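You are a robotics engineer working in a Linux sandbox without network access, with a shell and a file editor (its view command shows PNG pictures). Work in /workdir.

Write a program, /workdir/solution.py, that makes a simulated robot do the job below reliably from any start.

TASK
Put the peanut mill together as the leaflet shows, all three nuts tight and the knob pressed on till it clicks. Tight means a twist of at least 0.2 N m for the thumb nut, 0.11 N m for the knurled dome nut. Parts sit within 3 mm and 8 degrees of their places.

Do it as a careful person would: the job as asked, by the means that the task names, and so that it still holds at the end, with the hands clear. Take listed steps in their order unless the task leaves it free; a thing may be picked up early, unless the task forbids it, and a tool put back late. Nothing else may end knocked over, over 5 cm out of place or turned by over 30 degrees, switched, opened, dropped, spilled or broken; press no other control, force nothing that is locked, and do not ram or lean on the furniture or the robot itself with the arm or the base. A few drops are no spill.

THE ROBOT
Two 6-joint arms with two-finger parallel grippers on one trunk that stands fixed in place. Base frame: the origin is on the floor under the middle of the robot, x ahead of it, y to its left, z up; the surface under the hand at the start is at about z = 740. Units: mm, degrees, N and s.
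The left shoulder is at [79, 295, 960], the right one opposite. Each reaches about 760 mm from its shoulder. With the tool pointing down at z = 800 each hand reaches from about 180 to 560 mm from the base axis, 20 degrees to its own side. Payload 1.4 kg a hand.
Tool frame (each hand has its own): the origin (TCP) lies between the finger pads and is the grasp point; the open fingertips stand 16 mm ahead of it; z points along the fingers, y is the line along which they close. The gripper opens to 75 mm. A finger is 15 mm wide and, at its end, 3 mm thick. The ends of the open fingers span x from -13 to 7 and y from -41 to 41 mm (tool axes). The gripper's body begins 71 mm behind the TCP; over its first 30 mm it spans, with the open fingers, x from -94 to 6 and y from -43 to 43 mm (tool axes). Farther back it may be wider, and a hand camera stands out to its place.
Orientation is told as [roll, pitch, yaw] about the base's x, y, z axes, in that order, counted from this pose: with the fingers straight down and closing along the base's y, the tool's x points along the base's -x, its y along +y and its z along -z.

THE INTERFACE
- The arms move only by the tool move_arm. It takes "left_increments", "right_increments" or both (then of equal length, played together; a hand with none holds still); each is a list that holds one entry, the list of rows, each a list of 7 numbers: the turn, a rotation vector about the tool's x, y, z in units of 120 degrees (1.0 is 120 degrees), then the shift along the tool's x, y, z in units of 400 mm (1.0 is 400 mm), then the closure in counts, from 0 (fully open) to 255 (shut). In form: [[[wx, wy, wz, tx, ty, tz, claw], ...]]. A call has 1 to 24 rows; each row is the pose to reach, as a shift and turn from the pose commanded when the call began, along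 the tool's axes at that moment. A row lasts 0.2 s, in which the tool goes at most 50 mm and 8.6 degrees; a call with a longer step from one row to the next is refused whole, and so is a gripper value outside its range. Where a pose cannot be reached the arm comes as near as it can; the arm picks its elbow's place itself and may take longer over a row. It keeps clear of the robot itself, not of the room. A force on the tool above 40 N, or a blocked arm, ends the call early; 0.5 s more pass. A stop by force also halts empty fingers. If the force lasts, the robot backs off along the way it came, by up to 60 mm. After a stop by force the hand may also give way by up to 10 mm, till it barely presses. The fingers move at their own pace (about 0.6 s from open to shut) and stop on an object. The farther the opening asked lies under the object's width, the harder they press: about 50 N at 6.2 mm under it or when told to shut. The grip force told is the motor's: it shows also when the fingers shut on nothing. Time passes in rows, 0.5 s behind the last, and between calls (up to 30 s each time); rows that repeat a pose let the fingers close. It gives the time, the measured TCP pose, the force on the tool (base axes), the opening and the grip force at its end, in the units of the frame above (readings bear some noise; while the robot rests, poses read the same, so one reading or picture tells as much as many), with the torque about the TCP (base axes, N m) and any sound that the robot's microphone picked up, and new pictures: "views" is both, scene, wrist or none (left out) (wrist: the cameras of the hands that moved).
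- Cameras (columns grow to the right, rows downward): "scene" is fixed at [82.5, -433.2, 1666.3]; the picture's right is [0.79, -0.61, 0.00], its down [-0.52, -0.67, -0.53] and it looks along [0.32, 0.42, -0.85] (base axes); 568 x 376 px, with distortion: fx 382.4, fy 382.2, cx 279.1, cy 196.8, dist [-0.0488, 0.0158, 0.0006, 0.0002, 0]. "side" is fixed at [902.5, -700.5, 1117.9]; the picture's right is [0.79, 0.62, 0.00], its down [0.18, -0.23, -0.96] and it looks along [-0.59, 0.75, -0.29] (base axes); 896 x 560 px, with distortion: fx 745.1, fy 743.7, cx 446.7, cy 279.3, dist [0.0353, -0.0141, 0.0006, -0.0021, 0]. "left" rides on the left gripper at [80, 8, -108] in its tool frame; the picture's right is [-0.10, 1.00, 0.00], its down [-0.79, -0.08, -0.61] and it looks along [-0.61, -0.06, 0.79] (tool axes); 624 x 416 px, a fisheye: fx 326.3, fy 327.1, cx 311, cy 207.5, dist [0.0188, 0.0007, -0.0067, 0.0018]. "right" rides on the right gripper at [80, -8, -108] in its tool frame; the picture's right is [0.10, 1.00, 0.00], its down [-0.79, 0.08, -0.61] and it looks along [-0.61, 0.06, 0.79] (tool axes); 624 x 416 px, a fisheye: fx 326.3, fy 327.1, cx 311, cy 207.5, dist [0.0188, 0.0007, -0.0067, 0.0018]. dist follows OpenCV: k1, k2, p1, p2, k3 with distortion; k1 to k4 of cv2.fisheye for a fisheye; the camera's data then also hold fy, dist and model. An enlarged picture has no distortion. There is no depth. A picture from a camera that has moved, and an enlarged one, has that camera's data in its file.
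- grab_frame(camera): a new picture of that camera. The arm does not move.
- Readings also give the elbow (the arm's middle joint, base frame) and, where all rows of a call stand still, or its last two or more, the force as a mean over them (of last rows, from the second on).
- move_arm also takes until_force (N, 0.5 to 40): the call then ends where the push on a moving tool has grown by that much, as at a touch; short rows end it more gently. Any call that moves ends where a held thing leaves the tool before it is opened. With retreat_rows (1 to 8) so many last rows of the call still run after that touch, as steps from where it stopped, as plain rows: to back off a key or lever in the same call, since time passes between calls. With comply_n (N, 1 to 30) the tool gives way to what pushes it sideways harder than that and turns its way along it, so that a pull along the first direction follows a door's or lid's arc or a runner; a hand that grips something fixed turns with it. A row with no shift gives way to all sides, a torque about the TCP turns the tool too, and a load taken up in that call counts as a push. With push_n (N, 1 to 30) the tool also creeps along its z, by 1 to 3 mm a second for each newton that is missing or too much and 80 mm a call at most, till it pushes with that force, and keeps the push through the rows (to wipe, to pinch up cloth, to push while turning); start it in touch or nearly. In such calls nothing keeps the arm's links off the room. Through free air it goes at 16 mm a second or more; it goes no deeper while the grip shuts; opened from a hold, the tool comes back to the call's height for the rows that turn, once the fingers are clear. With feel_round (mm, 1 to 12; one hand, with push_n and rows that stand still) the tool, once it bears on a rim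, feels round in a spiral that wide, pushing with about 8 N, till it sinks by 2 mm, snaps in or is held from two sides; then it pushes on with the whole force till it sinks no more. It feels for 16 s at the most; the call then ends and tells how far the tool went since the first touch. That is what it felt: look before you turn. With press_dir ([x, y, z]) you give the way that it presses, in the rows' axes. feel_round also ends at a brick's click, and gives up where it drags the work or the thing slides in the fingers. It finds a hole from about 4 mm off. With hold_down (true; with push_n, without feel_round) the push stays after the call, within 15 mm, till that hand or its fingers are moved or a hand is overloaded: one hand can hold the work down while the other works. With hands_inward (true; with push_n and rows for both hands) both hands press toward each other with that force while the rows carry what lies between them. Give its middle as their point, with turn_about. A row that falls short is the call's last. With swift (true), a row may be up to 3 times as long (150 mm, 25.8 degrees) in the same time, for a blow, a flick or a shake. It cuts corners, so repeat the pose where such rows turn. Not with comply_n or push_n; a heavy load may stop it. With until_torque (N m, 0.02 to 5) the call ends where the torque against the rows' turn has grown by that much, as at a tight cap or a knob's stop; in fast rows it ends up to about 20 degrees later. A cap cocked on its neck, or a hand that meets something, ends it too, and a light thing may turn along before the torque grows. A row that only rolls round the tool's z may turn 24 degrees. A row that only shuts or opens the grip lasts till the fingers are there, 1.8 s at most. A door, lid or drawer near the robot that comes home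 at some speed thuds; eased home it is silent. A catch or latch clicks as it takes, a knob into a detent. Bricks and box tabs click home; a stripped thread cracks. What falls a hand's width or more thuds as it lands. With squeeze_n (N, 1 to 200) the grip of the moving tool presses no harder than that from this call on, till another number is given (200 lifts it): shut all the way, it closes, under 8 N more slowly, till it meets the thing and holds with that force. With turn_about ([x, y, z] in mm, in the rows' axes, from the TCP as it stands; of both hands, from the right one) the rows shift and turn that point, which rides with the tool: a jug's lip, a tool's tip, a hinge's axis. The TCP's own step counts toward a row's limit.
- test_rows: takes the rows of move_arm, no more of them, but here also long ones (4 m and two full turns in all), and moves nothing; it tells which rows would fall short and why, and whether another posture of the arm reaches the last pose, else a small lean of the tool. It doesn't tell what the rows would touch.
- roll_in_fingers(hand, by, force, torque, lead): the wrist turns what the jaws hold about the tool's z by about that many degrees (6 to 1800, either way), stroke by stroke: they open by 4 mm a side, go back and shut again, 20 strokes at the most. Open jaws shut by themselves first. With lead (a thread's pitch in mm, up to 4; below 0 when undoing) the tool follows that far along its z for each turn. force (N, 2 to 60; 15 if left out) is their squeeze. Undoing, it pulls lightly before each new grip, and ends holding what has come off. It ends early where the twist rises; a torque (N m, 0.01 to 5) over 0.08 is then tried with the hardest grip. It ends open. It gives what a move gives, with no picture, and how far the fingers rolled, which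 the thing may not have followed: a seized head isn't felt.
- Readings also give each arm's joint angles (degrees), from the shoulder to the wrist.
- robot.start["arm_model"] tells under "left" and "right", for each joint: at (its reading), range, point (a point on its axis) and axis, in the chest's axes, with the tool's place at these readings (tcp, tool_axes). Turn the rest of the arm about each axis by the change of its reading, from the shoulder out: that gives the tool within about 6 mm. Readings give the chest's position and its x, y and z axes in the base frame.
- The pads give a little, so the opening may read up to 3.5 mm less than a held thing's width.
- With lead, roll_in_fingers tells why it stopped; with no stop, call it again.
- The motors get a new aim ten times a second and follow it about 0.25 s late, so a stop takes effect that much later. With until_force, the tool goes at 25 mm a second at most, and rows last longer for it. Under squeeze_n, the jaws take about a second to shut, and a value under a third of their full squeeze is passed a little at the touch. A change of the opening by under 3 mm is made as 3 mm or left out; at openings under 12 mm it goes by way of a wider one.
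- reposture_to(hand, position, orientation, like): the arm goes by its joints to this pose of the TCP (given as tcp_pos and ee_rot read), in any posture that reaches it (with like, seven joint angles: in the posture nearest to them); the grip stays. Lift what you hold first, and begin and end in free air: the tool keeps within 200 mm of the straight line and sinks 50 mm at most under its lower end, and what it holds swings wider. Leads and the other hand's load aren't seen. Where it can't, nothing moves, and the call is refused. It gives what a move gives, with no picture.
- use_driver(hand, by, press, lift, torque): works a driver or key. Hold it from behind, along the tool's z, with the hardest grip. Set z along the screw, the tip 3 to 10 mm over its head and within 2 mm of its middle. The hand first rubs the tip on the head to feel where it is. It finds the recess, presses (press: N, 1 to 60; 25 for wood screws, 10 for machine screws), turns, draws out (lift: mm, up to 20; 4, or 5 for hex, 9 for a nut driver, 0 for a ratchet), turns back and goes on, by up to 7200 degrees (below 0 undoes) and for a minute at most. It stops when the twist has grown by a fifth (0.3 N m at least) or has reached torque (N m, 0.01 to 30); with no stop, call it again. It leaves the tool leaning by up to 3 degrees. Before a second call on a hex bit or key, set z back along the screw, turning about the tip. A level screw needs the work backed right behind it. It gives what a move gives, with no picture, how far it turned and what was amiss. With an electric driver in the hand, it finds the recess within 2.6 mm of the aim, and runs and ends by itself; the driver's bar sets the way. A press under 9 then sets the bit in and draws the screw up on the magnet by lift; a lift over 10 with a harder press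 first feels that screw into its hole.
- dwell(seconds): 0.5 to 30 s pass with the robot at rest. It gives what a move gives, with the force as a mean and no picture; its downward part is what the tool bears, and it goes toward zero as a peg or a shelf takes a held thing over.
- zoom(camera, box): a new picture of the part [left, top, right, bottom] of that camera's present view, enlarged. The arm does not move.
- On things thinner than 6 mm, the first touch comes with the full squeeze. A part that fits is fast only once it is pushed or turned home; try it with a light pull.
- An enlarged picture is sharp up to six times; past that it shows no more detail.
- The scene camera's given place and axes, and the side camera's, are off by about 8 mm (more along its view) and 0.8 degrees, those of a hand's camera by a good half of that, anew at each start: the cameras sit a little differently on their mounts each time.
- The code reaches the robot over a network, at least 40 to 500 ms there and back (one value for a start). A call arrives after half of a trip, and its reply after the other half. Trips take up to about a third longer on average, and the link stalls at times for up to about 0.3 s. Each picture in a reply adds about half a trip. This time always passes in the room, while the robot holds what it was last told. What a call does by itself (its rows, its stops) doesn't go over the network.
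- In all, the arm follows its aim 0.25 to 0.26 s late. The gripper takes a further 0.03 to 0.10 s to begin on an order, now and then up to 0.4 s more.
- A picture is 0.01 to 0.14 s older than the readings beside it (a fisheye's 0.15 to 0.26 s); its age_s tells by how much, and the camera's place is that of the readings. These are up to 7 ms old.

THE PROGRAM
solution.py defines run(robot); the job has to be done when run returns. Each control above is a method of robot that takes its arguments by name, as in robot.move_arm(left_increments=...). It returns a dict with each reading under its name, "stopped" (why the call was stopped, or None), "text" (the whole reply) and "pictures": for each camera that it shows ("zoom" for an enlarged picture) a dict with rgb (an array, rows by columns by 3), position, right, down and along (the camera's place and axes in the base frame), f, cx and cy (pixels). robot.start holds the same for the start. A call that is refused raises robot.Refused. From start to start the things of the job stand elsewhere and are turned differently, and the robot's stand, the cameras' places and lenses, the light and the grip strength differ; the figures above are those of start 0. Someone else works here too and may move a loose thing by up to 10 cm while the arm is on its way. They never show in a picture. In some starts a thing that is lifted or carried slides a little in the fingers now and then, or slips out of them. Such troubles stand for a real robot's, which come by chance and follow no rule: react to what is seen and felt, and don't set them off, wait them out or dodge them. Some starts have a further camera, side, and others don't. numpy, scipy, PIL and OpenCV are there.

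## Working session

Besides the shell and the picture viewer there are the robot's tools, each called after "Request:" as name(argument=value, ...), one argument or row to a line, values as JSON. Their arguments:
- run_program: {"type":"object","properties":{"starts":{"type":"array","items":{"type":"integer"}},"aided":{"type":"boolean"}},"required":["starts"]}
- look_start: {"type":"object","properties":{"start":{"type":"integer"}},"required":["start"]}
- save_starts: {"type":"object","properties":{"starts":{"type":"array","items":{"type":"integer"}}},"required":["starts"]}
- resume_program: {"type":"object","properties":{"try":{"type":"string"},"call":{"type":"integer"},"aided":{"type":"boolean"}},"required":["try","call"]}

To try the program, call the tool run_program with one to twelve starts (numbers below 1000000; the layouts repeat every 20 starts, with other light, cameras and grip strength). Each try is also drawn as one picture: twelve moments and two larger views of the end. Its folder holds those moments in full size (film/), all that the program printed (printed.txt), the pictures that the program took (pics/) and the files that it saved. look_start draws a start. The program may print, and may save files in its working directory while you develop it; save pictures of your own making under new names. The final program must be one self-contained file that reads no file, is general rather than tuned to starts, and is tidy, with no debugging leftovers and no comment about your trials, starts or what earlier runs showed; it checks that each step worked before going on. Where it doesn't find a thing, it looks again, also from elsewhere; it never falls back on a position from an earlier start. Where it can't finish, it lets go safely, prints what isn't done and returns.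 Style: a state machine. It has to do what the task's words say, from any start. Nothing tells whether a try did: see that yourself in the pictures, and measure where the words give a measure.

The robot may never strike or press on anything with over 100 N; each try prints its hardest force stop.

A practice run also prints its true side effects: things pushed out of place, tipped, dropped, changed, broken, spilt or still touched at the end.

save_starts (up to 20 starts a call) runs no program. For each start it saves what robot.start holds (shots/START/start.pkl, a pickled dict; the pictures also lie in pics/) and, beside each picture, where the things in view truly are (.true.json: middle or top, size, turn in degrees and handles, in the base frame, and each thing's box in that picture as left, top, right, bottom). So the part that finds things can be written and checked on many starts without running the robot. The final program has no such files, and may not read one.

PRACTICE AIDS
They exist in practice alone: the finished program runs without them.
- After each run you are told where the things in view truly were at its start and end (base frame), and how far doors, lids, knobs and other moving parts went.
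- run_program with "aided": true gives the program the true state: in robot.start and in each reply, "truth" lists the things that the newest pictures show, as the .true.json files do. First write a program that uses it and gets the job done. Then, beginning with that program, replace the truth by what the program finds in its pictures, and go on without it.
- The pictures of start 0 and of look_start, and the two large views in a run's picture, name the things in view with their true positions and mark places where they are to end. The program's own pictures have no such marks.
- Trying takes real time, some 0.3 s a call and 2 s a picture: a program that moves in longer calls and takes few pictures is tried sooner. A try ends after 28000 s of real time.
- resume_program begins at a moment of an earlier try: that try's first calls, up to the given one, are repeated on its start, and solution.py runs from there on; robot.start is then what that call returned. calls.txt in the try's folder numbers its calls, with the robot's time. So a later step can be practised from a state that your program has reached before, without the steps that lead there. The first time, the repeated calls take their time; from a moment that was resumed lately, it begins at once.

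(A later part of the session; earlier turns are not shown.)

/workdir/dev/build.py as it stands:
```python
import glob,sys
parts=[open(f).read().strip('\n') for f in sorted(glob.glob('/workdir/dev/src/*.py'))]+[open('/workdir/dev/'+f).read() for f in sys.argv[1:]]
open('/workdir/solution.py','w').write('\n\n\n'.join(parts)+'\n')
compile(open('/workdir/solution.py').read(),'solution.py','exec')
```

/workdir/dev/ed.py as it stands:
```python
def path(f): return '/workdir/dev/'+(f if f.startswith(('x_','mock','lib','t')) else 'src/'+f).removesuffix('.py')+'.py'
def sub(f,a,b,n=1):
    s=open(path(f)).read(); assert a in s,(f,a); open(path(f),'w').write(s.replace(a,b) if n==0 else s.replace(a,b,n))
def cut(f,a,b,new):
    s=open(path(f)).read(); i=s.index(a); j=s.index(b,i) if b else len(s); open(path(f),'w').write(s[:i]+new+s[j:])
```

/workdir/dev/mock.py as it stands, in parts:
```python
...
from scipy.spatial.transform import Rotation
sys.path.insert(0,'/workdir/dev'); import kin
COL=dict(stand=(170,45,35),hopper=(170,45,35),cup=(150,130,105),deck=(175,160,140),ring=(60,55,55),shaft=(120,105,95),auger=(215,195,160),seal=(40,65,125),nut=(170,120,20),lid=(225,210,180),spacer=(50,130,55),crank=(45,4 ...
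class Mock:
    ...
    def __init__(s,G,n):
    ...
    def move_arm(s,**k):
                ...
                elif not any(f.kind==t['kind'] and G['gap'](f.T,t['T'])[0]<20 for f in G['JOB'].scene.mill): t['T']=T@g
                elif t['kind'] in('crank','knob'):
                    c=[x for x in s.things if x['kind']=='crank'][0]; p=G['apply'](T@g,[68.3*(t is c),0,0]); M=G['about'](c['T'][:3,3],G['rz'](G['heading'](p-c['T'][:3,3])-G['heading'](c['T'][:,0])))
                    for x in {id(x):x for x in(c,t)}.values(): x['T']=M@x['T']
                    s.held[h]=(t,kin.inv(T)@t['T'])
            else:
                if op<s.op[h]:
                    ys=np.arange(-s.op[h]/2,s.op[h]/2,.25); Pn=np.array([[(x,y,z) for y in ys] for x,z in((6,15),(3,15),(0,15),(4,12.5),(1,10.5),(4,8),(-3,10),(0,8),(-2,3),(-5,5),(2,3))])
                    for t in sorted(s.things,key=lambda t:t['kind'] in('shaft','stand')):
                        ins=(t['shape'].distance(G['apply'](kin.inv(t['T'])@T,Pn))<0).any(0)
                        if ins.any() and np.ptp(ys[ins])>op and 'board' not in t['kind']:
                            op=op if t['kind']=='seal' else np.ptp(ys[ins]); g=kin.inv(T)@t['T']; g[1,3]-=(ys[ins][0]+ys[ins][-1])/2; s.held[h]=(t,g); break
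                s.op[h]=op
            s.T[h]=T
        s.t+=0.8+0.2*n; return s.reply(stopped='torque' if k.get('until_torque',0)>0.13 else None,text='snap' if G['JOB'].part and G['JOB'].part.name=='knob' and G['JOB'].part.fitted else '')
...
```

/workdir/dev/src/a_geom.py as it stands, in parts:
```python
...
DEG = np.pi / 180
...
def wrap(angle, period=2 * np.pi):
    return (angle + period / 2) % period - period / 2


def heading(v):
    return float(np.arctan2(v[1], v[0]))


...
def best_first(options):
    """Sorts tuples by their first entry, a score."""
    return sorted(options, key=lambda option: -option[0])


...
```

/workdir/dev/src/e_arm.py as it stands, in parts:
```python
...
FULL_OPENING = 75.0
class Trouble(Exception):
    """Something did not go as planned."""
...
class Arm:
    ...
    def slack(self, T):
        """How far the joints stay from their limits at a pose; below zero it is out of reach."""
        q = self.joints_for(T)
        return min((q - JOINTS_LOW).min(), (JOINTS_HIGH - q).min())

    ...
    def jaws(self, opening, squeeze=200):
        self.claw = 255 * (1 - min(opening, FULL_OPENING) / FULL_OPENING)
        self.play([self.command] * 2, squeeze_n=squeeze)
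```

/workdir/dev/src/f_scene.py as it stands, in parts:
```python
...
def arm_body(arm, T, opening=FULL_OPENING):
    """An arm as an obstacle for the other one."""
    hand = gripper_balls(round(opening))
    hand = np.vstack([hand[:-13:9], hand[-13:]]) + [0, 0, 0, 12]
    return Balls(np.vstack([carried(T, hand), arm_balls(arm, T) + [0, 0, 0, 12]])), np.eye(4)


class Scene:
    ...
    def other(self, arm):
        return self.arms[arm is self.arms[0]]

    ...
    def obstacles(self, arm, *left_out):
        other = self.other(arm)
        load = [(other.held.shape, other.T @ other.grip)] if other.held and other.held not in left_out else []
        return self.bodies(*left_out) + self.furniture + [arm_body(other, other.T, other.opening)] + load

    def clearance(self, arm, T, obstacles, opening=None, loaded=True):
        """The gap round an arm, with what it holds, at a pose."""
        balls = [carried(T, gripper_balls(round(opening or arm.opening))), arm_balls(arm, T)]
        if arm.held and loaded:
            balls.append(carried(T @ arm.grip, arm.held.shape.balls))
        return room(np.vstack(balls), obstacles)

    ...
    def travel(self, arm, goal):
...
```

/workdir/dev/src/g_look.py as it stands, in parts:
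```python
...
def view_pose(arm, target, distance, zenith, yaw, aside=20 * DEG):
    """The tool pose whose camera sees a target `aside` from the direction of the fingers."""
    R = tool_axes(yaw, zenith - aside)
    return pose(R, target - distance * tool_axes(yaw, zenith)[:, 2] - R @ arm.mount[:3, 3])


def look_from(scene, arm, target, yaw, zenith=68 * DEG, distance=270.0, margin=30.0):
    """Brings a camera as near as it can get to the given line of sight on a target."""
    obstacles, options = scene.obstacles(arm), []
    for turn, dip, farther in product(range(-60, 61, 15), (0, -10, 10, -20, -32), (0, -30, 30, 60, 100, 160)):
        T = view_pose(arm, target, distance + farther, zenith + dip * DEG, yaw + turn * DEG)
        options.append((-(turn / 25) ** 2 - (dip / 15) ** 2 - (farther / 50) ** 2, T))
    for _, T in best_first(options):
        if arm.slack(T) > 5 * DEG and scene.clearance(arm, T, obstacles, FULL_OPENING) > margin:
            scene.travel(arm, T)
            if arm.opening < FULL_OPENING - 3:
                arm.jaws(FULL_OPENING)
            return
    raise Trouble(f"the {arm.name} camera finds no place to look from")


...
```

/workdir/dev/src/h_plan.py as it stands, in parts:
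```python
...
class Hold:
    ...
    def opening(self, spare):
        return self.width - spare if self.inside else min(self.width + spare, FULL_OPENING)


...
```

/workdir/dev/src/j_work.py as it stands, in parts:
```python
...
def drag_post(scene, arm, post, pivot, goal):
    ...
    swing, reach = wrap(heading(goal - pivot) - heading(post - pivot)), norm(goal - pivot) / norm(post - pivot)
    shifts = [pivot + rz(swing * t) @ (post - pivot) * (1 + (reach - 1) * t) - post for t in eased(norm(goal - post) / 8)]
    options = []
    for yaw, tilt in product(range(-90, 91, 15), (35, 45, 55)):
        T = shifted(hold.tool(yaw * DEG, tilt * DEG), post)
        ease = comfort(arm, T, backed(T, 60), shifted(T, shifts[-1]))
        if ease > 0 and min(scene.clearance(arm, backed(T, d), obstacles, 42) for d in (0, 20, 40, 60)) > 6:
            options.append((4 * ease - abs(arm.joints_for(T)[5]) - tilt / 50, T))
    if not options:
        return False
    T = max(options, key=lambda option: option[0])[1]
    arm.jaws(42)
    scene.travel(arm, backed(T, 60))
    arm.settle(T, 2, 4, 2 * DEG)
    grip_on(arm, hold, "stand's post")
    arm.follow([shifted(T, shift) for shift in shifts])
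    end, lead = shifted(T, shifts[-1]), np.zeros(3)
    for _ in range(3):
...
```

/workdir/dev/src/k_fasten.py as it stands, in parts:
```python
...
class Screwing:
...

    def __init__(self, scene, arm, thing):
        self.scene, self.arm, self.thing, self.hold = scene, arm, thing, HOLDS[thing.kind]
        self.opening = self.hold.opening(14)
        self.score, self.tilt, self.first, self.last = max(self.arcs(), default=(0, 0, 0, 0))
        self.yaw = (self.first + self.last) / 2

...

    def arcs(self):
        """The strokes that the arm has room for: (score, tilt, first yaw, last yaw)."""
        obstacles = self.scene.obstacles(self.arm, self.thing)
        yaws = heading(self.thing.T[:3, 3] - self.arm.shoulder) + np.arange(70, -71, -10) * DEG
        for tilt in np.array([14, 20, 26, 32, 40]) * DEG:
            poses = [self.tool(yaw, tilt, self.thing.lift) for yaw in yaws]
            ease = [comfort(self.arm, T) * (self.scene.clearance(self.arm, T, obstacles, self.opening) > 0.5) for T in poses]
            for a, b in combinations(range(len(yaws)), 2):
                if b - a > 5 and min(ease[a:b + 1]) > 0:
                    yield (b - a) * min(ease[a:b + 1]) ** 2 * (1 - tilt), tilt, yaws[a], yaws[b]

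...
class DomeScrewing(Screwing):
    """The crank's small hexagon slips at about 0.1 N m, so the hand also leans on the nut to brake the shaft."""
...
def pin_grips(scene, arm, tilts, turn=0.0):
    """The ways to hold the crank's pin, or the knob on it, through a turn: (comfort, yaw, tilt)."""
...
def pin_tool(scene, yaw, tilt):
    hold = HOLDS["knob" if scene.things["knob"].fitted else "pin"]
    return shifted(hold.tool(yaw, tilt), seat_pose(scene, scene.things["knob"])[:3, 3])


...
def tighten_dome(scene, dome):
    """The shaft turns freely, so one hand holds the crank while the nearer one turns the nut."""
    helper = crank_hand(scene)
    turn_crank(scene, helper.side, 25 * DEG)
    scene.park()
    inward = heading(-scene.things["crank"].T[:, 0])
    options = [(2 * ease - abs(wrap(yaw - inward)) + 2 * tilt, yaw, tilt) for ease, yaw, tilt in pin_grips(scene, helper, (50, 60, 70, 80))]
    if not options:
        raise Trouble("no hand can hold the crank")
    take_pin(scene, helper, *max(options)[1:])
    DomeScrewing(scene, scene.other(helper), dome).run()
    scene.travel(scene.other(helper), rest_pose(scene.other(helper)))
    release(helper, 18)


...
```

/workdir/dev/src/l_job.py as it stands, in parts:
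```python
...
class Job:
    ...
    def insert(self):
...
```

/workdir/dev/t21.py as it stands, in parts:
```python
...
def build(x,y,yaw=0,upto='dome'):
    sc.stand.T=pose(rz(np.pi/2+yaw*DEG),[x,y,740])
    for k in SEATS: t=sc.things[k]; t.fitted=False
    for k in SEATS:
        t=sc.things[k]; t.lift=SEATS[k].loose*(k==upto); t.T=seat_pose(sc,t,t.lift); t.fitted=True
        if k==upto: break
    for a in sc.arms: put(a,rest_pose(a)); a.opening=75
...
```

```bash
cd /workdir/dev && python3 - <<'E'
import sys; sys.path.insert(0,'/workdir/dev')
from ed import *
sub('k_fasten','def __init__(self, scene, arm, thing):','def __init__(self, scene, arm, thing, beside=()):')
sub('k_fasten','max(self.arcs(), default=(0, 0, 0, 0))','max(self.arcs(obstacles), default=(0, 0, 0, 0))')
sub('k_fasten','        self.opening = self.hold.opening(14)\n','        self.opening, obstacles = self.hold.opening(14), [*scene.obstacles(arm, thing), *beside]\n')
sub('k_fasten','def arcs(self):','def arcs(self, obstacles):')
sub('k_fasten','        obstacles = self.scene.obstacles(self.arm, self.thing)\n','')
cut('k_fasten','    inward = heading(','    if not options:\n        raise Trouble("no hand can hold','''    inward, options = heading(-scene.things["crank"].T[:, 0]), []
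    for ease, yaw, tilt in pin_grips(scene, helper, (60, 70, 80)):
        if abs(wrap(yaw - inward)) < 42 * DEG:
            body = arm_body(helper, pin_tool(scene, yaw, tilt), 16)
            options.append((DomeScrewing(scene, scene.other(helper), dome, [body]).score + min(2 * ease, 1), yaw, tilt))
''')
cut('g_look','    obstacles, options = scene.obstacles(arm), []','    raise Trouble(f"the {arm.name} camera finds','''    obstacles, options = scene.obstacles(arm), []
    for turn, dip, farther in product(range(-75, 76, 15), (0, -10, 10, -20, -32, -42), (0, -30, 30, -60, 60, 100, 160)):
        options.append((-(turn / 25) ** 2 - (dip / 15) ** 2 - (farther / 50) ** 2, distance + farther, zenith + dip * DEG, yaw + turn * DEG))
    for margin, (_, *sight) in product((30, 14), best_first(options)):
        T = view_pose(arm, target, *sight)
        if arm.slack(T) > 5 * DEG and scene.clearance(arm, T, obstacles, FULL_OPENING) > margin:
            scene.travel(arm, T)
            if arm.opening < FULL_OPENING - 3:
                arm.jaws(FULL_OPENING)
            return
''')
sub('g_look',', distance=270.0, margin=30.0):',', distance=270.0):')
E
python3 build.py x_common.py x_log.py; (timeout 570 python3 mock.py 25 20 23 27 28 > /tmp/a 2>&1 & timeout 570 python3 mock.py 33 22 29 30 38 > /tmp/b 2>&1; wait; uniq -f1 /tmp/a | tail -n 24; uniq -f1 /tmp/b| tail -n 24)
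```

```text
1017 FASTEN: the fingers did not close on the crank's handle
Not done: knob, lining up the crank
calls 1116 cpu 72
mock 25 sim 2044 pics 215 cpu 73
997 FASTEN: the fingers did not close on the crank's handle
Not done: knob, lining up the crank
calls 1096 cpu 149
mock 20 sim 2028 pics 215 cpu 77
986 FASTEN: the fingers did not close on the crank's handle
Not done: knob, lining up the crank
calls 1085 cpu 224
mock 23 sim 2019 pics 213 cpu 75
1005 FASTEN: the fingers did not close on the crank's handle
Not done: knob, lining up the crank
calls 1104 cpu 299
mock 27 sim 2058 pics 216 cpu 75
1002 FASTEN: the fingers did not close on the crank's handle
Not done: knob, lining up the crank
calls 1101 cpu 374
mock 28 sim 2049 pics 216 cpu 76
1018 FASTEN: the fingers did not close on the crank's handle
Not done: knob, lining up the crank
calls 1117 cpu 78
mock 33 sim 2071 pics 216 cpu 79
1033 FASTEN: the fingers did not close on the crank's handle
Not done: knob, lining up the crank
calls 1132 cpu 148
mock 22 sim 2061 pics 216 cpu 71
1022 FASTEN: the fingers did not close on the crank's handle
Not done: knob, lining up the crank
calls 1121 cpu 217
mock 29 sim 2039 pics 215 cpu 71
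1006 FASTEN: the fingers did not close on the crank's handle
Not done: knob, lining up the crank
calls 1105 cpu 288
mock 30 sim 2010 pics 212 cpu 72
1023 FASTEN: the fingers did not close on the crank's handle
Not done: knob, lining up the crank
calls 1122 cpu 361
mock 38 sim 2045 pics 215 cpu 75
```

```bash
cd /workdir/dev && sed -i "s/in('shaft','stand')):/in('shaft','stand','crank')):/" mock.py && (timeout 570 python3 mock.py 25 > /tmp/a 2>&1 & timeout 570 python3 mock.py 39 > /tmp/b 2>&1; wait; uniq -f1 /tmp/a | tail -n 24; uniq -f1 /tmp/b| tail -n 24); echo "STOP=lambda j,n: n=='PICK' or j.attempt>1" > x_stop.py; python3 build.py x_common.py x_stop.py x_log.py
```

```text
The mill is assembled.
calls 1036 cpu 60
mock 25 sim 1898 pics 207 cpu 60
The mill is assembled.
calls 1003 cpu 60
mock 39 sim 1854 pics 205 cpu 61
```

Request:
run_program(
  starts=[40,42,43,44,47,48,49,50,52,53,54,59],
  aided=true,
)

```text
start 40: the program ran to its end; ended at 640 s after 379 calls; force stops 0; side effects: none; picture: runs/022_start40/film.png
truly, at the start (base frame, mm): mill stand middle [440.0, -6.0, 798.0], turned 48.0 degrees; catch cup middle [404.0, 483.0, 767.0], turned -3.0 degrees; mill deck middle [560.0, 325.0, 761.0], turned -90.0 degrees; burr ring middle [475.0, 253.0, 759.0], turned -90.0 degrees; burr shaft middle [480.0, 320.0, 809.0], turned -90.0 degrees; feed auger middle [338.0, 299.0, 764.0], turned -79.0 degrees; seal ring middle [375.0, 387.0, 760.0], turned -90.0 degrees; mill hopper middle [557.0, -314.0, 774.0], turned 66.0 degrees; hopper lid middle [439.0, -218.0, 761.0], turned -88.0 degrees; crank spacer middle [331.0, -261.0, 760.0], turned -88.0 degrees; mill crank middle [384.0, -399.0, 752.0], turned -2.0 degrees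; thumb nut middle [431.0, 325.0, 756.0], turned -33.0 degrees; thumb nut middle [334.0, -163.0, 752.0], turned 99.0 degrees; knurled dome nut middle [432.0, -338.0, 758.0], turned 89.0 degrees; crank knob middle [408.0, -290.0, 768.0], turned -97.0 degrees; crank board middle [436.0, -278.0, 749.0], turned -88.0 degrees
truly, at the end (base frame, mm): mill stand middle [402.0, 4.0, 798.0], turned 74.0 degrees; catch cup middle [404.0, 483.0, 767.0], turned -3.0 degrees; mill deck middle [560.0, 325.0, 761.0], turned -90.0 degrees; burr ring middle [475.0, 253.0, 759.0], turned -90.0 degrees; burr shaft middle [480.0, 320.0, 809.0], turned -90.0 degrees; feed auger middle [338.0, 299.0, 764.0], turned -79.0 degrees; seal ring middle [375.0, 387.0, 760.0], turned -90.0 degrees; mill hopper middle [557.0, -314.0, 774.0], turned 66.0 degrees; hopper lid middle [439.0, -218.0, 761.0], turned -88.0 degrees; crank spacer middle [331.0, -261.0, 760.0], turned -88.0 degrees; mill crank middle [384.0, -399.0, 752.0], turned -2.0 degrees; thumb nut middle [431.0, 325.0, 756.0], turned -33.0 degrees; thumb nut middle [334.0, -163.0, 752.0], turned 99.0 degrees; knurled dome nut middle [432.0, -338.0, 758.0], turned 89.0 degrees; crank knob middle [408.0, -290.0, 768.0], turned -97.0 degrees; burr board middle [460.0, 325.0, 749.0], turned -90.0 degrees
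196 FIND: not found: deck
379 POSITION: the stand cannot be brought within reach
calls 379 cpu 89

start 42: the program ran to its end; ended at 378 s after 252 calls; force stops 0; side effects: none; picture: runs/022_start42/film.png
truly, at the start (base frame, mm): mill stand middle [587.0, -16.0, 798.0], turned -97.0 degrees; catch cup middle [526.0, 450.0, 767.0], turned 56.0 degrees; mill deck middle [726.0, 266.0, 761.0], turned 108.0 degrees; burr ring middle [459.0, 268.0, 756.0], turned 149.0 degrees; burr shaft middle [630.0, 270.0, 809.0], turned -90.0 degrees; feed auger middle [568.0, 133.0, 750.0], turned 5.0 degrees; seal ring middle [525.0, 337.0, 760.0], turned -90.0 degrees; mill hopper middle [749.0, -388.0, 774.0], turned -55.0 degrees; hopper lid middle [601.0, -238.0, 761.0], turned -26.0 degrees; crank spacer middle [505.0, -305.0, 760.0], turned -90.0 degrees; mill crank middle [508.0, -453.0, 758.0], turned -125.0 degrees; thumb nut middle [575.0, 257.0, 756.0], turned -176.0 degrees; thumb nut middle [494.0, -241.0, 756.0], turned -45.0 degrees; knurled dome nut middle [619.0, -448.0, 753.0], turned 10.0 degrees; crank knob middle [555.0, -379.0, 768.0], turned 77.0 degrees; crank board middle [610.0, -325.0, 749.0], turned -90.0 degrees
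truly, at the end (base frame, mm): mill stand middle [587.0, -16.0, 798.0], turned -97.0 degrees; catch cup middle [526.0, 450.0, 767.0], turned 56.0 degrees; mill deck middle [726.0, 266.0, 761.0], turned 108.0 degrees; burr ring middle [459.0, 268.0, 756.0], turned 149.0 degrees; burr shaft middle [630.0, 270.0, 809.0], turned -90.0 degrees; feed auger middle [568.0, 133.0, 750.0], turned 5.0 degrees; seal ring middle [525.0, 337.0, 760.0], turned -90.0 degrees; mill hopper middle [749.0, -388.0, 774.0], turned -55.0 degrees; hopper lid middle [601.0, -238.0, 761.0], turned -26.0 degrees; crank spacer middle [505.0, -305.0, 760.0], turned -90.0 degrees; mill crank middle [508.0, -453.0, 758.0], turned -125.0 degrees; thumb nut middle [575.0, 257.0, 756.0], turned -176.0 degrees; thumb nut middle [494.0, -241.0, 756.0], turned -45.0 degrees; knurled dome nut middle [619.0, -448.0, 753.0], turned 10.0 degrees; crank knob middle [555.0, -379.0, 768.0], turned 77.0 degrees; burr board middle [610.0, 275.0, 749.0], turned -90.0 degrees
214 FIND: not found: shaft, auger
252 FIND: the left camera finds no place to look from
calls 252 cpu 76

start 43: the program ran to its end; ended at 2 s after 2 calls; force stops 0; side effects: none; picture: runs/022_start43/film.png
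truly, at the start (base frame, mm): mill stand middle [430.0, -149.0, 798.0], turned 85.0 degrees; catch cup middle [451.0, 257.0, 776.0], turned -90.0 degrees; mill deck middle [560.0, 175.0, 761.0], turned -90.0 degrees; burr ring middle [489.0, 80.0, 759.0], turned 5.0 degrees; burr shaft middle [480.0, 170.0, 809.0], turned -90.0 degrees; feed auger middle [289.0, 257.0, 750.0], turned 94.0 degrees; seal ring middle [375.0, 237.0, 760.0], turned -90.0 degrees; mill hopper middle [557.0, -425.0, 774.0], turned -90.0 degrees; hopper lid middle [465.0, -365.0, 761.0], turned -90.0 degrees; crank spacer middle [355.0, -405.0, 760.0], turned -90.0 degrees; mill crank middle [382.0, -475.0, 766.0], turned -23.0 degrees; thumb nut middle [417.0, 92.0, 756.0], turned 138.0 degrees; thumb nut middle [338.0, -317.0, 756.0], turned -62.0 degrees; knurled dome nut middle [408.0, -619.0, 749.0], turned -114.0 degrees; crank knob middle [570.0, -609.0, 759.0], turned -138.0 degrees; burr board middle [460.0, 175.0, 749.0], turned -90.0 degrees
truly, at the end (base frame, mm): mill stand middle [430.0, -149.0, 798.0], turned 85.0 degrees; catch cup middle [451.0, 257.0, 776.0], turned -90.0 degrees; mill deck middle [560.0, 175.0, 761.0], turned -90.0 degrees; burr ring middle [489.0, 80.0, 759.0], turned 5.0 degrees; burr shaft middle [480.0, 170.0, 809.0], turned -90.0 degrees; feed auger middle [289.0, 257.0, 750.0], turned 94.0 degrees; seal ring middle [375.0, 237.0, 760.0], turned -90.0 degrees; mill hopper middle [557.0, -425.0, 774.0], turned -90.0 degrees; hopper lid middle [465.0, -365.0, 761.0], turned -90.0 degrees; crank spacer middle [355.0, -405.0, 760.0], turned -90.0 degrees; mill crank middle [382.0, -475.0, 766.0], turned -23.0 degrees; thumb nut middle [417.0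, 92.0, 756.0], turned 138.0 degrees; thumb nut middle [338.0, -317.0, 756.0], turned -62.0 degrees; knurled dome nut middle [408.0, -619.0, 749.0], turned -114.0 degrees; crank knob middle [570.0, -609.0, 759.0], turned -138.0 degrees; burr board middle [460.0, 175.0, 749.0], turned -90.0 degrees
1 CALIBRATE: no free way for the right arm
2 CALIBRATE: no free way for the right arm
calls 2 cpu 1

start 44: the program ran to its end; ended at 2 s after 2 calls; force stops 0; side effects: none; picture: runs/022_start44/film.png
truly, at the start (base frame, mm): mill stand middle [523.0, -158.0, 798.0], turned -15.0 degrees; catch cup middle [400.0, 347.0, 767.0], turned -33.0 degrees; mill deck middle [610.0, 175.0, 761.0], turned -90.0 degrees; burr ring middle [486.0, 84.0, 759.0], turned 119.0 degrees; burr shaft middle [530.0, 170.0, 809.0], turned -90.0 degrees; feed auger middle [380.0, 172.0, 764.0], turned 127.0 degrees; seal ring middle [425.0, 237.0, 760.0], turned -90.0 degrees; mill hopper middle [637.0, -461.0, 774.0], turned -109.0 degrees; hopper lid middle [414.0, -336.0, 761.0], turned 7.0 degrees; crank spacer middle [405.0, -405.0, 760.0], turned -90.0 degrees; mill crank middle [501.0, -564.0, 751.0], turned -172.0 degrees; thumb nut middle [361.0, 70.0, 750.0], turned 122.0 degrees; thumb nut middle [450.0, -396.0, 756.0], turned 90.0 degrees; knurled dome nut middle [520.0, -428.0, 758.0], turned 47.0 degrees; crank knob middle [544.0, -619.0, 759.0], turned 36.0 degrees; burr board middle [510.0, 175.0, 749.0], turned -90.0 degrees
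truly, at the end (base frame, mm): mill stand middle [523.0, -158.0, 798.0], turned -15.0 degrees; catch cup middle [400.0, 347.0, 767.0], turned -33.0 degrees; mill deck middle [610.0, 175.0, 761.0], turned -90.0 degrees; burr ring middle [486.0, 84.0, 759.0], turned 119.0 degrees; burr shaft middle [530.0, 170.0, 809.0], turned -90.0 degrees; feed auger middle [380.0, 172.0, 764.0], turned 127.0 degrees; seal ring middle [425.0, 237.0, 760.0], turned -90.0 degrees; mill hopper middle [637.0, -461.0, 774.0], turned -109.0 degrees; hopper lid middle [414.0, -336.0, 761.0], turned 7.0 degrees; crank spacer middle [405.0, -405.0, 760.0], turned -90.0 degrees; mill crank middle [501.0, -564.0, 751.0], turned -172.0 degrees; thumb nut middle [361.0, 70.0, 750.0], turned 122.0 degrees; thumb nut middle [450.0, -396.0, 756.0], turned 90.0 degrees; knurled dome nut middle [520.0, -428.0, 758.0], turned 47.0 degrees; crank knob middle [544.0, -619.0, 759.0], turned 36.0 degrees; burr board middle [510.0, 175.0, 749.0], turned -90.0 degrees
1 CALIBRATE: no free way for the right arm
2 CALIBRATE: no free way for the right arm
calls 2 cpu 1

start 47: the program ran to its end; ended at 3 s after 2 calls; force stops 0; side effects: none; picture: runs/022_start47/film.png
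truly, at the start (base frame, mm): mill stand middle [530.0, -101.0, 798.0], turned 34.0 degrees; catch cup middle [419.0, 393.0, 767.0], turned 162.0 degrees; mill deck middle [602.0, 284.0, 761.0], turned 161.0 degrees; burr ring middle [312.0, 165.0, 757.0], turned -126.0 degrees; burr shaft middle [480.0, 220.0, 809.0], turned -90.0 degrees; feed auger middle [619.0, 200.0, 750.0], turned 92.0 degrees; seal ring middle [375.0, 287.0, 760.0], turned -90.0 degrees; mill hopper middle [578.0, -403.0, 774.0], turned -96.0 degrees; hopper lid middle [487.0, -340.0, 761.0], turned -81.0 degrees; crank spacer middle [355.0, -355.0, 760.0], turned -90.0 degrees; mill crank middle [400.0, -421.0, 769.0], turned -90.0 degrees; thumb nut middle [453.0, 161.0, 756.0], turned -133.0 degrees; thumb nut middle [310.0, -429.0, 750.0], turned 69.0 degrees; knurled dome nut middle [458.0, -494.0, 753.0], turned 31.0 degrees; crank knob middle [426.0, -552.0, 759.0], turned -121.0 degrees; burr board middle [460.0, 225.0, 749.0], turned -90.0 degrees
truly, at the end (base frame, mm): mill stand middle [530.0, -101.0, 798.0], turned 34.0 degrees; catch cup middle [419.0, 393.0, 767.0], turned 162.0 degrees; mill deck middle [602.0, 284.0, 761.0], turned 161.0 degrees; burr ring middle [312.0, 165.0, 757.0], turned -126.0 degrees; burr shaft middle [480.0, 220.0, 809.0], turned -90.0 degrees; feed auger middle [619.0, 200.0, 750.0], turned 92.0 degrees; seal ring middle [375.0, 287.0, 760.0], turned -90.0 degrees; mill hopper middle [578.0, -403.0, 774.0], turned -96.0 degrees; hopper lid middle [487.0, -340.0, 761.0], turned -81.0 degrees; crank spacer middle [355.0, -355.0, 760.0], turned -90.0 degrees; mill crank middle [400.0, -421.0, 769.0], turned -90.0 degrees; thumb nut middle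 [453.0, 161.0, 756.0], turned -133.0 degrees; thumb nut middle [310.0, -429.0, 750.0], turned 69.0 degrees; knurled dome nut middle [458.0, -494.0, 753.0], turned 31.0 degrees; crank knob middle [426.0, -552.0, 759.0], turned -121.0 degrees; burr board middle [460.0, 225.0, 749.0], turned -90.0 degrees
1 CALIBRATE: no free way for the right arm
2 CALIBRATE: no free way for the right arm
calls 2 cpu 1

start 48: the program ran to its end; ended at 4 s after 2 calls; force stops 0; side effects: none; picture: runs/022_start48/film.png
truly, at the start (base frame, mm): mill stand middle [483.0, -91.0, 798.0], turned -65.0 degrees; catch cup middle [592.0, 338.0, 767.0], turned -120.0 degrees; mill deck middle [610.0, 175.0, 761.0], turned -90.0 degrees; burr ring middle [359.0, 241.0, 756.0], turned -13.0 degrees; burr shaft middle [530.0, 170.0, 809.0], turned -90.0 degrees; feed auger middle [377.0, 173.0, 764.0], turned -37.0 degrees; seal ring middle [425.0, 237.0, 760.0], turned -90.0 degrees; mill hopper middle [617.0, -422.0, 774.0], turned -87.0 degrees; hopper lid middle [407.0, -317.0, 759.0], turned 98.0 degrees; crank spacer middle [414.0, -413.0, 760.0], turned -87.0 degrees; mill crank middle [464.0, -517.0, 760.0], turned -174.0 degrees; thumb nut middle [454.0, 101.0, 756.0], turned -44.0 degrees; thumb nut middle [371.0, -458.0, 750.0], turned -141.0 degrees; knurled dome nut middle [560.0, -532.0, 758.0], turned 163.0 degrees; crank knob middle [463.0, -582.0, 759.0], turned -9.0 degrees; burr board middle [510.0, 175.0, 749.0], turned -90.0 degrees
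truly, at the end (base frame, mm): mill stand middle [483.0, -91.0, 798.0], turned -65.0 degrees; catch cup middle [592.0, 338.0, 767.0], turned -120.0 degrees; mill deck middle [610.0, 175.0, 761.0], turned -90.0 degrees; burr ring middle [359.0, 241.0, 756.0], turned -13.0 degrees; burr shaft middle [530.0, 170.0, 809.0], turned -90.0 degrees; feed auger middle [377.0, 173.0, 764.0], turned -37.0 degrees; seal ring middle [425.0, 237.0, 760.0], turned -90.0 degrees; mill hopper middle [617.0, -422.0, 774.0], turned -87.0 degrees; hopper lid middle [407.0, -317.0, 759.0], turned 98.0 degrees; crank spacer middle [414.0, -413.0, 760.0], turned -87.0 degrees; mill crank middle [464.0, -517.0, 760.0], turned -174.0 degrees; thumb nut middle [454.0, 101.0, 756.0], turned -44.0 degrees; thumb nut middle [371.0, -458.0, 750.0], turned -141.0 degrees; knurled dome nut middle [560.0, -532.0, 758.0], turned 163.0 degrees; crank knob middle [463.0, -582.0, 759.0], turned -9.0 degrees; burr board middle [510.0, 175.0, 749.0], turned -90.0 degrees
1 CALIBRATE: no free way for the right arm
2 CALIBRATE: no free way for the right arm
calls 2 cpu 1

start 49: the program ran to its end; ended at 370 s after 246 calls; force stops 0; side effects: none; picture: runs/022_start49/film.png
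truly, at the start (base frame, mm): mill stand middle [573.0, -28.0, 798.0], turned 46.0 degrees; catch cup middle [572.0, 402.0, 772.0], turned 44.0 degrees; mill deck middle [660.0, 275.0, 761.0], turned -90.0 degrees; burr ring middle [478.0, 241.0, 759.0], turned 140.0 degrees; burr shaft middle [580.0, 270.0, 809.0], turned -90.0 degrees; feed auger middle [424.0, 225.0, 764.0], turned -92.0 degrees; seal ring middle [475.0, 337.0, 760.0], turned -90.0 degrees; mill hopper middle [690.0, -350.0, 774.0], turned -51.0 degrees; hopper lid middle [565.0, -265.0, 761.0], turned -90.0 degrees; crank spacer middle [455.0, -305.0, 760.0], turned -90.0 degrees; mill crank middle [479.0, -374.0, 760.0], turned 173.0 degrees; thumb nut middle [523.0, 187.0, 756.0], turned -179.0 degrees; thumb nut middle [560.0, -205.0, 750.0], turned -87.0 degrees; knurled dome nut middle [517.0, -494.0, 749.0], turned -101.0 degrees; crank knob middle [575.0, -340.0, 768.0], turned -90.0 degrees; burr board middle [560.0, 275.0, 749.0], turned -90.0 degrees
truly, at the end (base frame, mm): mill stand middle [445.0, -8.0, 798.0], turned 86.0 degrees; catch cup middle [572.0, 402.0, 772.0], turned 44.0 degrees; mill deck middle [660.0, 275.0, 761.0], turned -90.0 degrees; burr ring middle [478.0, 241.0, 759.0], turned 140.0 degrees; burr shaft middle [580.0, 270.0, 809.0], turned -90.0 degrees; feed auger middle [424.0, 225.0, 764.0], turned -92.0 degrees; seal ring middle [475.0, 337.0, 760.0], turned -90.0 degrees; mill hopper middle [690.0, -350.0, 774.0], turned -51.0 degrees; hopper lid middle [565.0, -265.0, 761.0], turned -90.0 degrees; crank spacer middle [455.0, -305.0, 760.0], turned -90.0 degrees; mill crank middle [479.0, -374.0, 760.0], turned 173.0 degrees; thumb nut middle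 [523.0, 187.0, 756.0], turned -179.0 degrees; thumb nut middle [560.0, -205.0, 750.0], turned -87.0 degrees; knurled dome nut middle [517.0, -494.0, 749.0], turned -101.0 degrees; crank knob middle [575.0, -340.0, 768.0], turned -90.0 degrees; crank board middle [560.0, -325.0, 749.0], turned -90.0 degrees
calls 246 cpu 69

start 50: the program ran to its end; ended at 567 s after 306 calls; force stops 0; side effects: none; picture: runs/022_start50/film.png
truly, at the start (base frame, mm): mill stand middle [530.0, 18.0, 798.0], turned -59.0 degrees; catch cup middle [585.0, 411.0, 771.0], turned -85.0 degrees; mill deck middle [660.0, 275.0, 761.0], turned -90.0 degrees; burr ring middle [575.0, 203.0, 759.0], turned -90.0 degrees; burr shaft middle [580.0, 270.0, 809.0], turned -90.0 degrees; feed auger middle [392.0, 249.0, 750.0], turned 96.0 degrees; seal ring middle [475.0, 337.0, 760.0], turned -90.0 degrees; mill hopper middle [659.0, -425.0, 774.0], turned -109.0 degrees; hopper lid middle [542.0, -290.0, 761.0], turned -11.0 degrees; crank spacer middle [455.0, -290.0, 760.0], turned -105.0 degrees; mill crank middle [496.0, -443.0, 753.0], turned 162.0 degrees; thumb nut middle [513.0, 234.0, 756.0], turned 89.0 degrees; thumb nut middle [429.0, -355.0, 756.0], turned -44.0 degrees; knurled dome nut middle [545.0, -414.0, 758.0], turned -105.0 degrees; crank knob middle [533.0, -359.0, 768.0], turned 33.0 degrees; crank board middle [551.0, -338.0, 749.0], turned -105.0 degrees
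truly, at the end (base frame, mm): mill stand middle [530.0, 18.0, 798.0], turned -59.0 degrees; catch cup middle [585.0, 411.0, 771.0], turned -85.0 degrees; mill deck middle [660.0, 275.0, 761.0], turned -90.0 degrees; burr ring middle [575.0, 203.0, 759.0], turned -90.0 degrees; burr shaft middle [580.0, 270.0, 809.0], turned -90.0 degrees; feed auger middle [392.0, 249.0, 750.0], turned 96.0 degrees; seal ring middle [475.0, 337.0, 760.0], turned -90.0 degrees; mill hopper middle [659.0, -425.0, 774.0], turned -109.0 degrees; hopper lid middle [542.0, -290.0, 761.0], turned -11.0 degrees; crank spacer middle [455.0, -290.0, 760.0], turned -105.0 degrees; mill crank middle [496.0, -443.0, 753.0], turned 162.0 degrees; thumb nut middle [513.0, 234.0, 756.0], turned 89.0 degrees; thumb nut middle [429.0, -355.0, 756.0], turned -44.0 degrees; knurled dome nut middle [545.0, -414.0, 758.0], turned -105.0 degrees; crank knob middle [533.0, -359.0, 768.0], turned 33.0 degrees; crank board middle [551.0, -338.0, 749.0], turned -105.0 degrees
215 FIND: not found: deck, shaft, crank
306 FIND: not found: shaft, crank
calls 306 cpu 119

start 52: the program ran to its end; ended at 356 s after 241 calls; force stops 0; side effects: none; picture: runs/022_start52/film.png
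truly, at the start (base frame, mm): mill stand middle [618.0, 27.0, 798.0], turned 84.0 degrees; catch cup middle [520.0, 431.0, 767.0], turned 120.0 degrees; mill deck middle [705.0, 300.0, 760.0], turned 73.0 degrees; burr ring middle [503.0, 203.0, 759.0], turned 19.0 degrees; burr shaft middle [580.0, 270.0, 809.0], turned -90.0 degrees; feed auger middle [572.0, 225.0, 764.0], turned 142.0 degrees; seal ring middle [475.0, 337.0, 760.0], turned -90.0 degrees; mill hopper middle [681.0, -360.0, 774.0], turned -151.0 degrees; hopper lid middle [550.0, -234.0, 761.0], turned -99.0 degrees; crank spacer middle [431.0, -305.0, 760.0], turned -90.0 degrees; mill crank middle [453.0, -417.0, 765.0], turned 27.0 degrees; thumb nut middle [433.0, 206.0, 756.0], turned -178.0 degrees; thumb nut middle [413.0, -207.0, 752.0], turned -179.0 degrees; knurled dome nut middle [649.0, -491.0, 749.0], turned 81.0 degrees; crank knob middle [487.0, -357.0, 768.0], turned 87.0 degrees; crank board middle [536.0, -325.0, 749.0], turned -90.0 degrees
truly, at the end (base frame, mm): mill stand middle [618.0, 27.0, 798.0], turned 84.0 degrees; catch cup middle [520.0, 431.0, 767.0], turned 120.0 degrees; mill deck middle [705.0, 300.0, 760.0], turned 73.0 degrees; burr ring middle [503.0, 203.0, 759.0], turned 19.0 degrees; burr shaft middle [580.0, 270.0, 809.0], turned -90.0 degrees; feed auger middle [572.0, 225.0, 764.0], turned 142.0 degrees; seal ring middle [475.0, 337.0, 760.0], turned -90.0 degrees; mill hopper middle [681.0, -360.0, 774.0], turned -151.0 degrees; hopper lid middle [550.0, -234.0, 761.0], turned -99.0 degrees; crank spacer middle [431.0, -305.0, 760.0], turned -90.0 degrees; mill crank middle [453.0, -417.0, 765.0], turned 27.0 degrees; thumb nut middle [433.0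, 206.0, 756.0], turned -178.0 degrees; thumb nut middle [413.0, -207.0, 752.0], turned -179.0 degrees; knurled dome nut middle [649.0, -491.0, 749.0], turned 81.0 degrees; crank knob middle [487.0, -357.0, 768.0], turned 87.0 degrees; burr board middle [560.0, 275.0, 749.0], turned -90.0 degrees
215 FIND: not found: deck, shaft
241 FIND: the left camera finds no place to look from
calls 241 cpu 82

start 53: the program ran to its end; ended at 396 s after 238 calls; force stops 0; side effects: none; picture: runs/022_start53/film.png
truly, at the start (base frame, mm): mill stand middle [427.0, -1.0, 798.0], turned -16.0 degrees; catch cup middle [395.0, 497.0, 767.0], turned 24.0 degrees; mill deck middle [564.0, 280.0, 761.0], turned -101.0 degrees; burr ring middle [389.0, 317.0, 759.0], turned -111.0 degrees; burr shaft middle [477.0, 324.0, 809.0], turned -89.0 degrees; feed auger middle [357.0, 189.0, 750.0], turned 1.0 degrees; seal ring middle [371.0, 389.0, 760.0], turned -89.0 degrees; mill hopper middle [557.0, -275.0, 774.0], turned -90.0 degrees; hopper lid middle [451.0, -167.0, 761.0], turned 176.0 degrees; crank spacer middle [355.0, -255.0, 760.0], turned -90.0 degrees; mill crank middle [528.0, -413.0, 751.0], turned 28.0 degrees; thumb nut middle [308.0, 295.0, 751.0], turned 20.0 degrees; thumb nut middle [327.0, -205.0, 756.0], turned 87.0 degrees; knurled dome nut middle [429.0, -424.0, 749.0], turned -77.0 degrees; crank knob middle [447.0, -314.0, 768.0], turned 123.0 degrees; crank board middle [460.0, -275.0, 749.0], turned -90.0 degrees
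truly, at the end (base frame, mm): mill stand middle [415.0, -6.0, 798.0], turned -76.0 degrees; catch cup middle [395.0, 497.0, 767.0], turned 24.0 degrees; mill deck middle [564.0, 280.0, 761.0], turned -101.0 degrees; burr ring middle [389.0, 317.0, 759.0], turned -111.0 degrees; burr shaft middle [477.0, 324.0, 809.0], turned -89.0 degrees; feed auger middle [357.0, 189.0, 750.0], turned 1.0 degrees; seal ring middle [371.0, 389.0, 760.0], turned -89.0 degrees; mill hopper middle [557.0, -275.0, 774.0], turned -90.0 degrees; hopper lid middle [451.0, -167.0, 761.0], turned 176.0 degrees; crank spacer middle [355.0, -255.0, 760.0], turned -90.0 degrees; mill crank middle [528.0, -413.0, 751.0], turned 28.0 degrees; thumb nut middle [308.0, 295.0, 751.0], turned 20.0 degrees; thumb nut middle [327.0, -205.0, 756.0], turned 87.0 degrees; knurled dome nut middle [429.0, -424.0, 749.0], turned -77.0 degrees; crank knob middle [447.0, -314.0, 768.0], turned 123.0 degrees; crank board middle [460.0, -275.0, 749.0], turned -90.0 degrees
calls 238 cpu 65

start 54: the program ran to its end; ended at 77 s after 53 calls; force stops 0; side effects: none; picture: runs/022_start54/film.png
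truly, at the start (base frame, mm): mill stand middle [474.0, -214.0, 798.0], turned 4.0 degrees; catch cup middle [445.0, 253.0, 776.0], turned 97.0 degrees; mill deck middle [562.0, 129.0, 761.0], turned 103.0 degrees; burr ring middle [475.0, 103.0, 759.0], turned -90.0 degrees; burr shaft middle [480.0, 170.0, 809.0], turned -90.0 degrees; feed auger middle [420.0, 74.0, 764.0], turned 11.0 degrees; seal ring middle [375.0, 237.0, 760.0], turned -90.0 degrees; mill hopper middle [557.0, -425.0, 774.0], turned -90.0 degrees; hopper lid middle [422.0, -340.0, 761.0], turned 170.0 degrees; crank spacer middle [355.0, -405.0, 760.0], turned -90.0 degrees; mill crank middle [474.0, -432.0, 760.0], turned 96.0 degrees; thumb nut middle [312.0, 248.0, 751.0], turned 53.0 degrees; thumb nut middle [311.0, -331.0, 751.0], turned -38.0 degrees; knurled dome nut middle [388.0, -590.0, 749.0], turned 160.0 degrees; crank knob middle [458.0, -510.0, 768.0], turned -102.0 degrees; burr board middle [460.0, 175.0, 749.0], turned -90.0 degrees
truly, at the end (base frame, mm): mill stand middle [474.0, -214.0, 798.0], turned 4.0 degrees; catch cup middle [445.0, 253.0, 776.0], turned 97.0 degrees; mill deck middle [562.0, 129.0, 761.0], turned 103.0 degrees; burr ring middle [475.0, 103.0, 759.0], turned -90.0 degrees; burr shaft middle [480.0, 170.0, 809.0], turned -90.0 degrees; feed auger middle [420.0, 74.0, 764.0], turned 11.0 degrees; seal ring middle [375.0, 237.0, 760.0], turned -90.0 degrees; mill hopper middle [557.0, -425.0, 774.0], turned -90.0 degrees; hopper lid middle [422.0, -340.0, 761.0], turned 170.0 degrees; crank spacer middle [355.0, -405.0, 760.0], turned -90.0 degrees; mill crank middle [474.0, -432.0, 760.0], turned 96.0 degrees; thumb nut middle [312.0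, 248.0, 751.0], turned 53.0 degrees; thumb nut middle [311.0, -331.0, 751.0], turned -38.0 degrees; knurled dome nut middle [388.0, -590.0, 749.0], turned 160.0 degrees; crank knob middle [458.0, -510.0, 768.0], turned -102.0 degrees; peanut mill leaflet middle [776.0, -127.0, 873.0], turned -84.0 degrees
27 CALIBRATE: the left camera finds no place to look from
53 CALIBRATE: the right camera finds no place to look from
calls 53 cpu 5

start 59: the program ran to its end; ended at 397 s after 253 calls; force stops 0; side effects: none; picture: runs/022_start59/film.png
truly, at the start (base frame, mm): mill stand middle [549.0, -51.0, 798.0], turned -19.0 degrees; catch cup middle [487.0, 447.0, 767.0], turned 133.0 degrees; mill deck middle [613.0, 247.0, 761.0], turned -76.0 degrees; burr ring middle [500.0, 184.0, 759.0], turned -112.0 degrees; burr shaft middle [525.0, 268.0, 809.0], turned -91.0 degrees; feed auger middle [347.0, 256.0, 750.0], turned 92.0 degrees; seal ring middle [421.0, 337.0, 760.0], turned -91.0 degrees; mill hopper middle [656.0, -358.0, 774.0], turned -111.0 degrees; hopper lid middle [458.0, -211.0, 760.0], turned -90.0 degrees; crank spacer middle [405.0, -305.0, 760.0], turned -90.0 degrees; mill crank middle [404.0, -419.0, 760.0], turned 180.0 degrees; thumb nut middle [442.0, 217.0, 756.0], turned -64.0 degrees; thumb nut middle [377.0, -206.0, 751.0], turned 70.0 degrees; knurled dome nut middle [539.0, -479.0, 749.0], turned -41.0 degrees; crank knob middle [558.0, -378.0, 768.0], turned -117.0 degrees; burr board middle [505.0, 274.0, 749.0], turned -91.0 degrees
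truly, at the end (base frame, mm): mill stand middle [549.0, -51.0, 798.0], turned -19.0 degrees; catch cup middle [487.0, 447.0, 767.0], turned 133.0 degrees; mill deck middle [613.0, 247.0, 761.0], turned -76.0 degrees; burr ring middle [500.0, 184.0, 759.0], turned -112.0 degrees; burr shaft middle [525.0, 268.0, 809.0], turned -91.0 degrees; feed auger middle [347.0, 256.0, 750.0], turned 92.0 degrees; seal ring middle [421.0, 337.0, 760.0], turned -91.0 degrees; mill hopper middle [656.0, -358.0, 774.0], turned -111.0 degrees; hopper lid middle [458.0, -211.0, 760.0], turned -90.0 degrees; crank spacer middle [405.0, -305.0, 760.0], turned -90.0 degrees; mill crank middle [404.0, -419.0, 760.0], turned 180.0 degrees; thumb nut middle [442.0, 217.0, 756.0], turned -64.0 degrees; thumb nut middle [377.0, -206.0, 751.0], turned 70.0 degrees; knurled dome nut middle [539.0, -479.0, 749.0], turned -41.0 degrees; crank knob middle [558.0, -378.0, 768.0], turned -117.0 degrees; crank board middle [510.0, -325.0, 749.0], turned -90.0 degrees
209 FIND: not found: shaft
253 FIND: not found: shaft
calls 253 cpu 80
```

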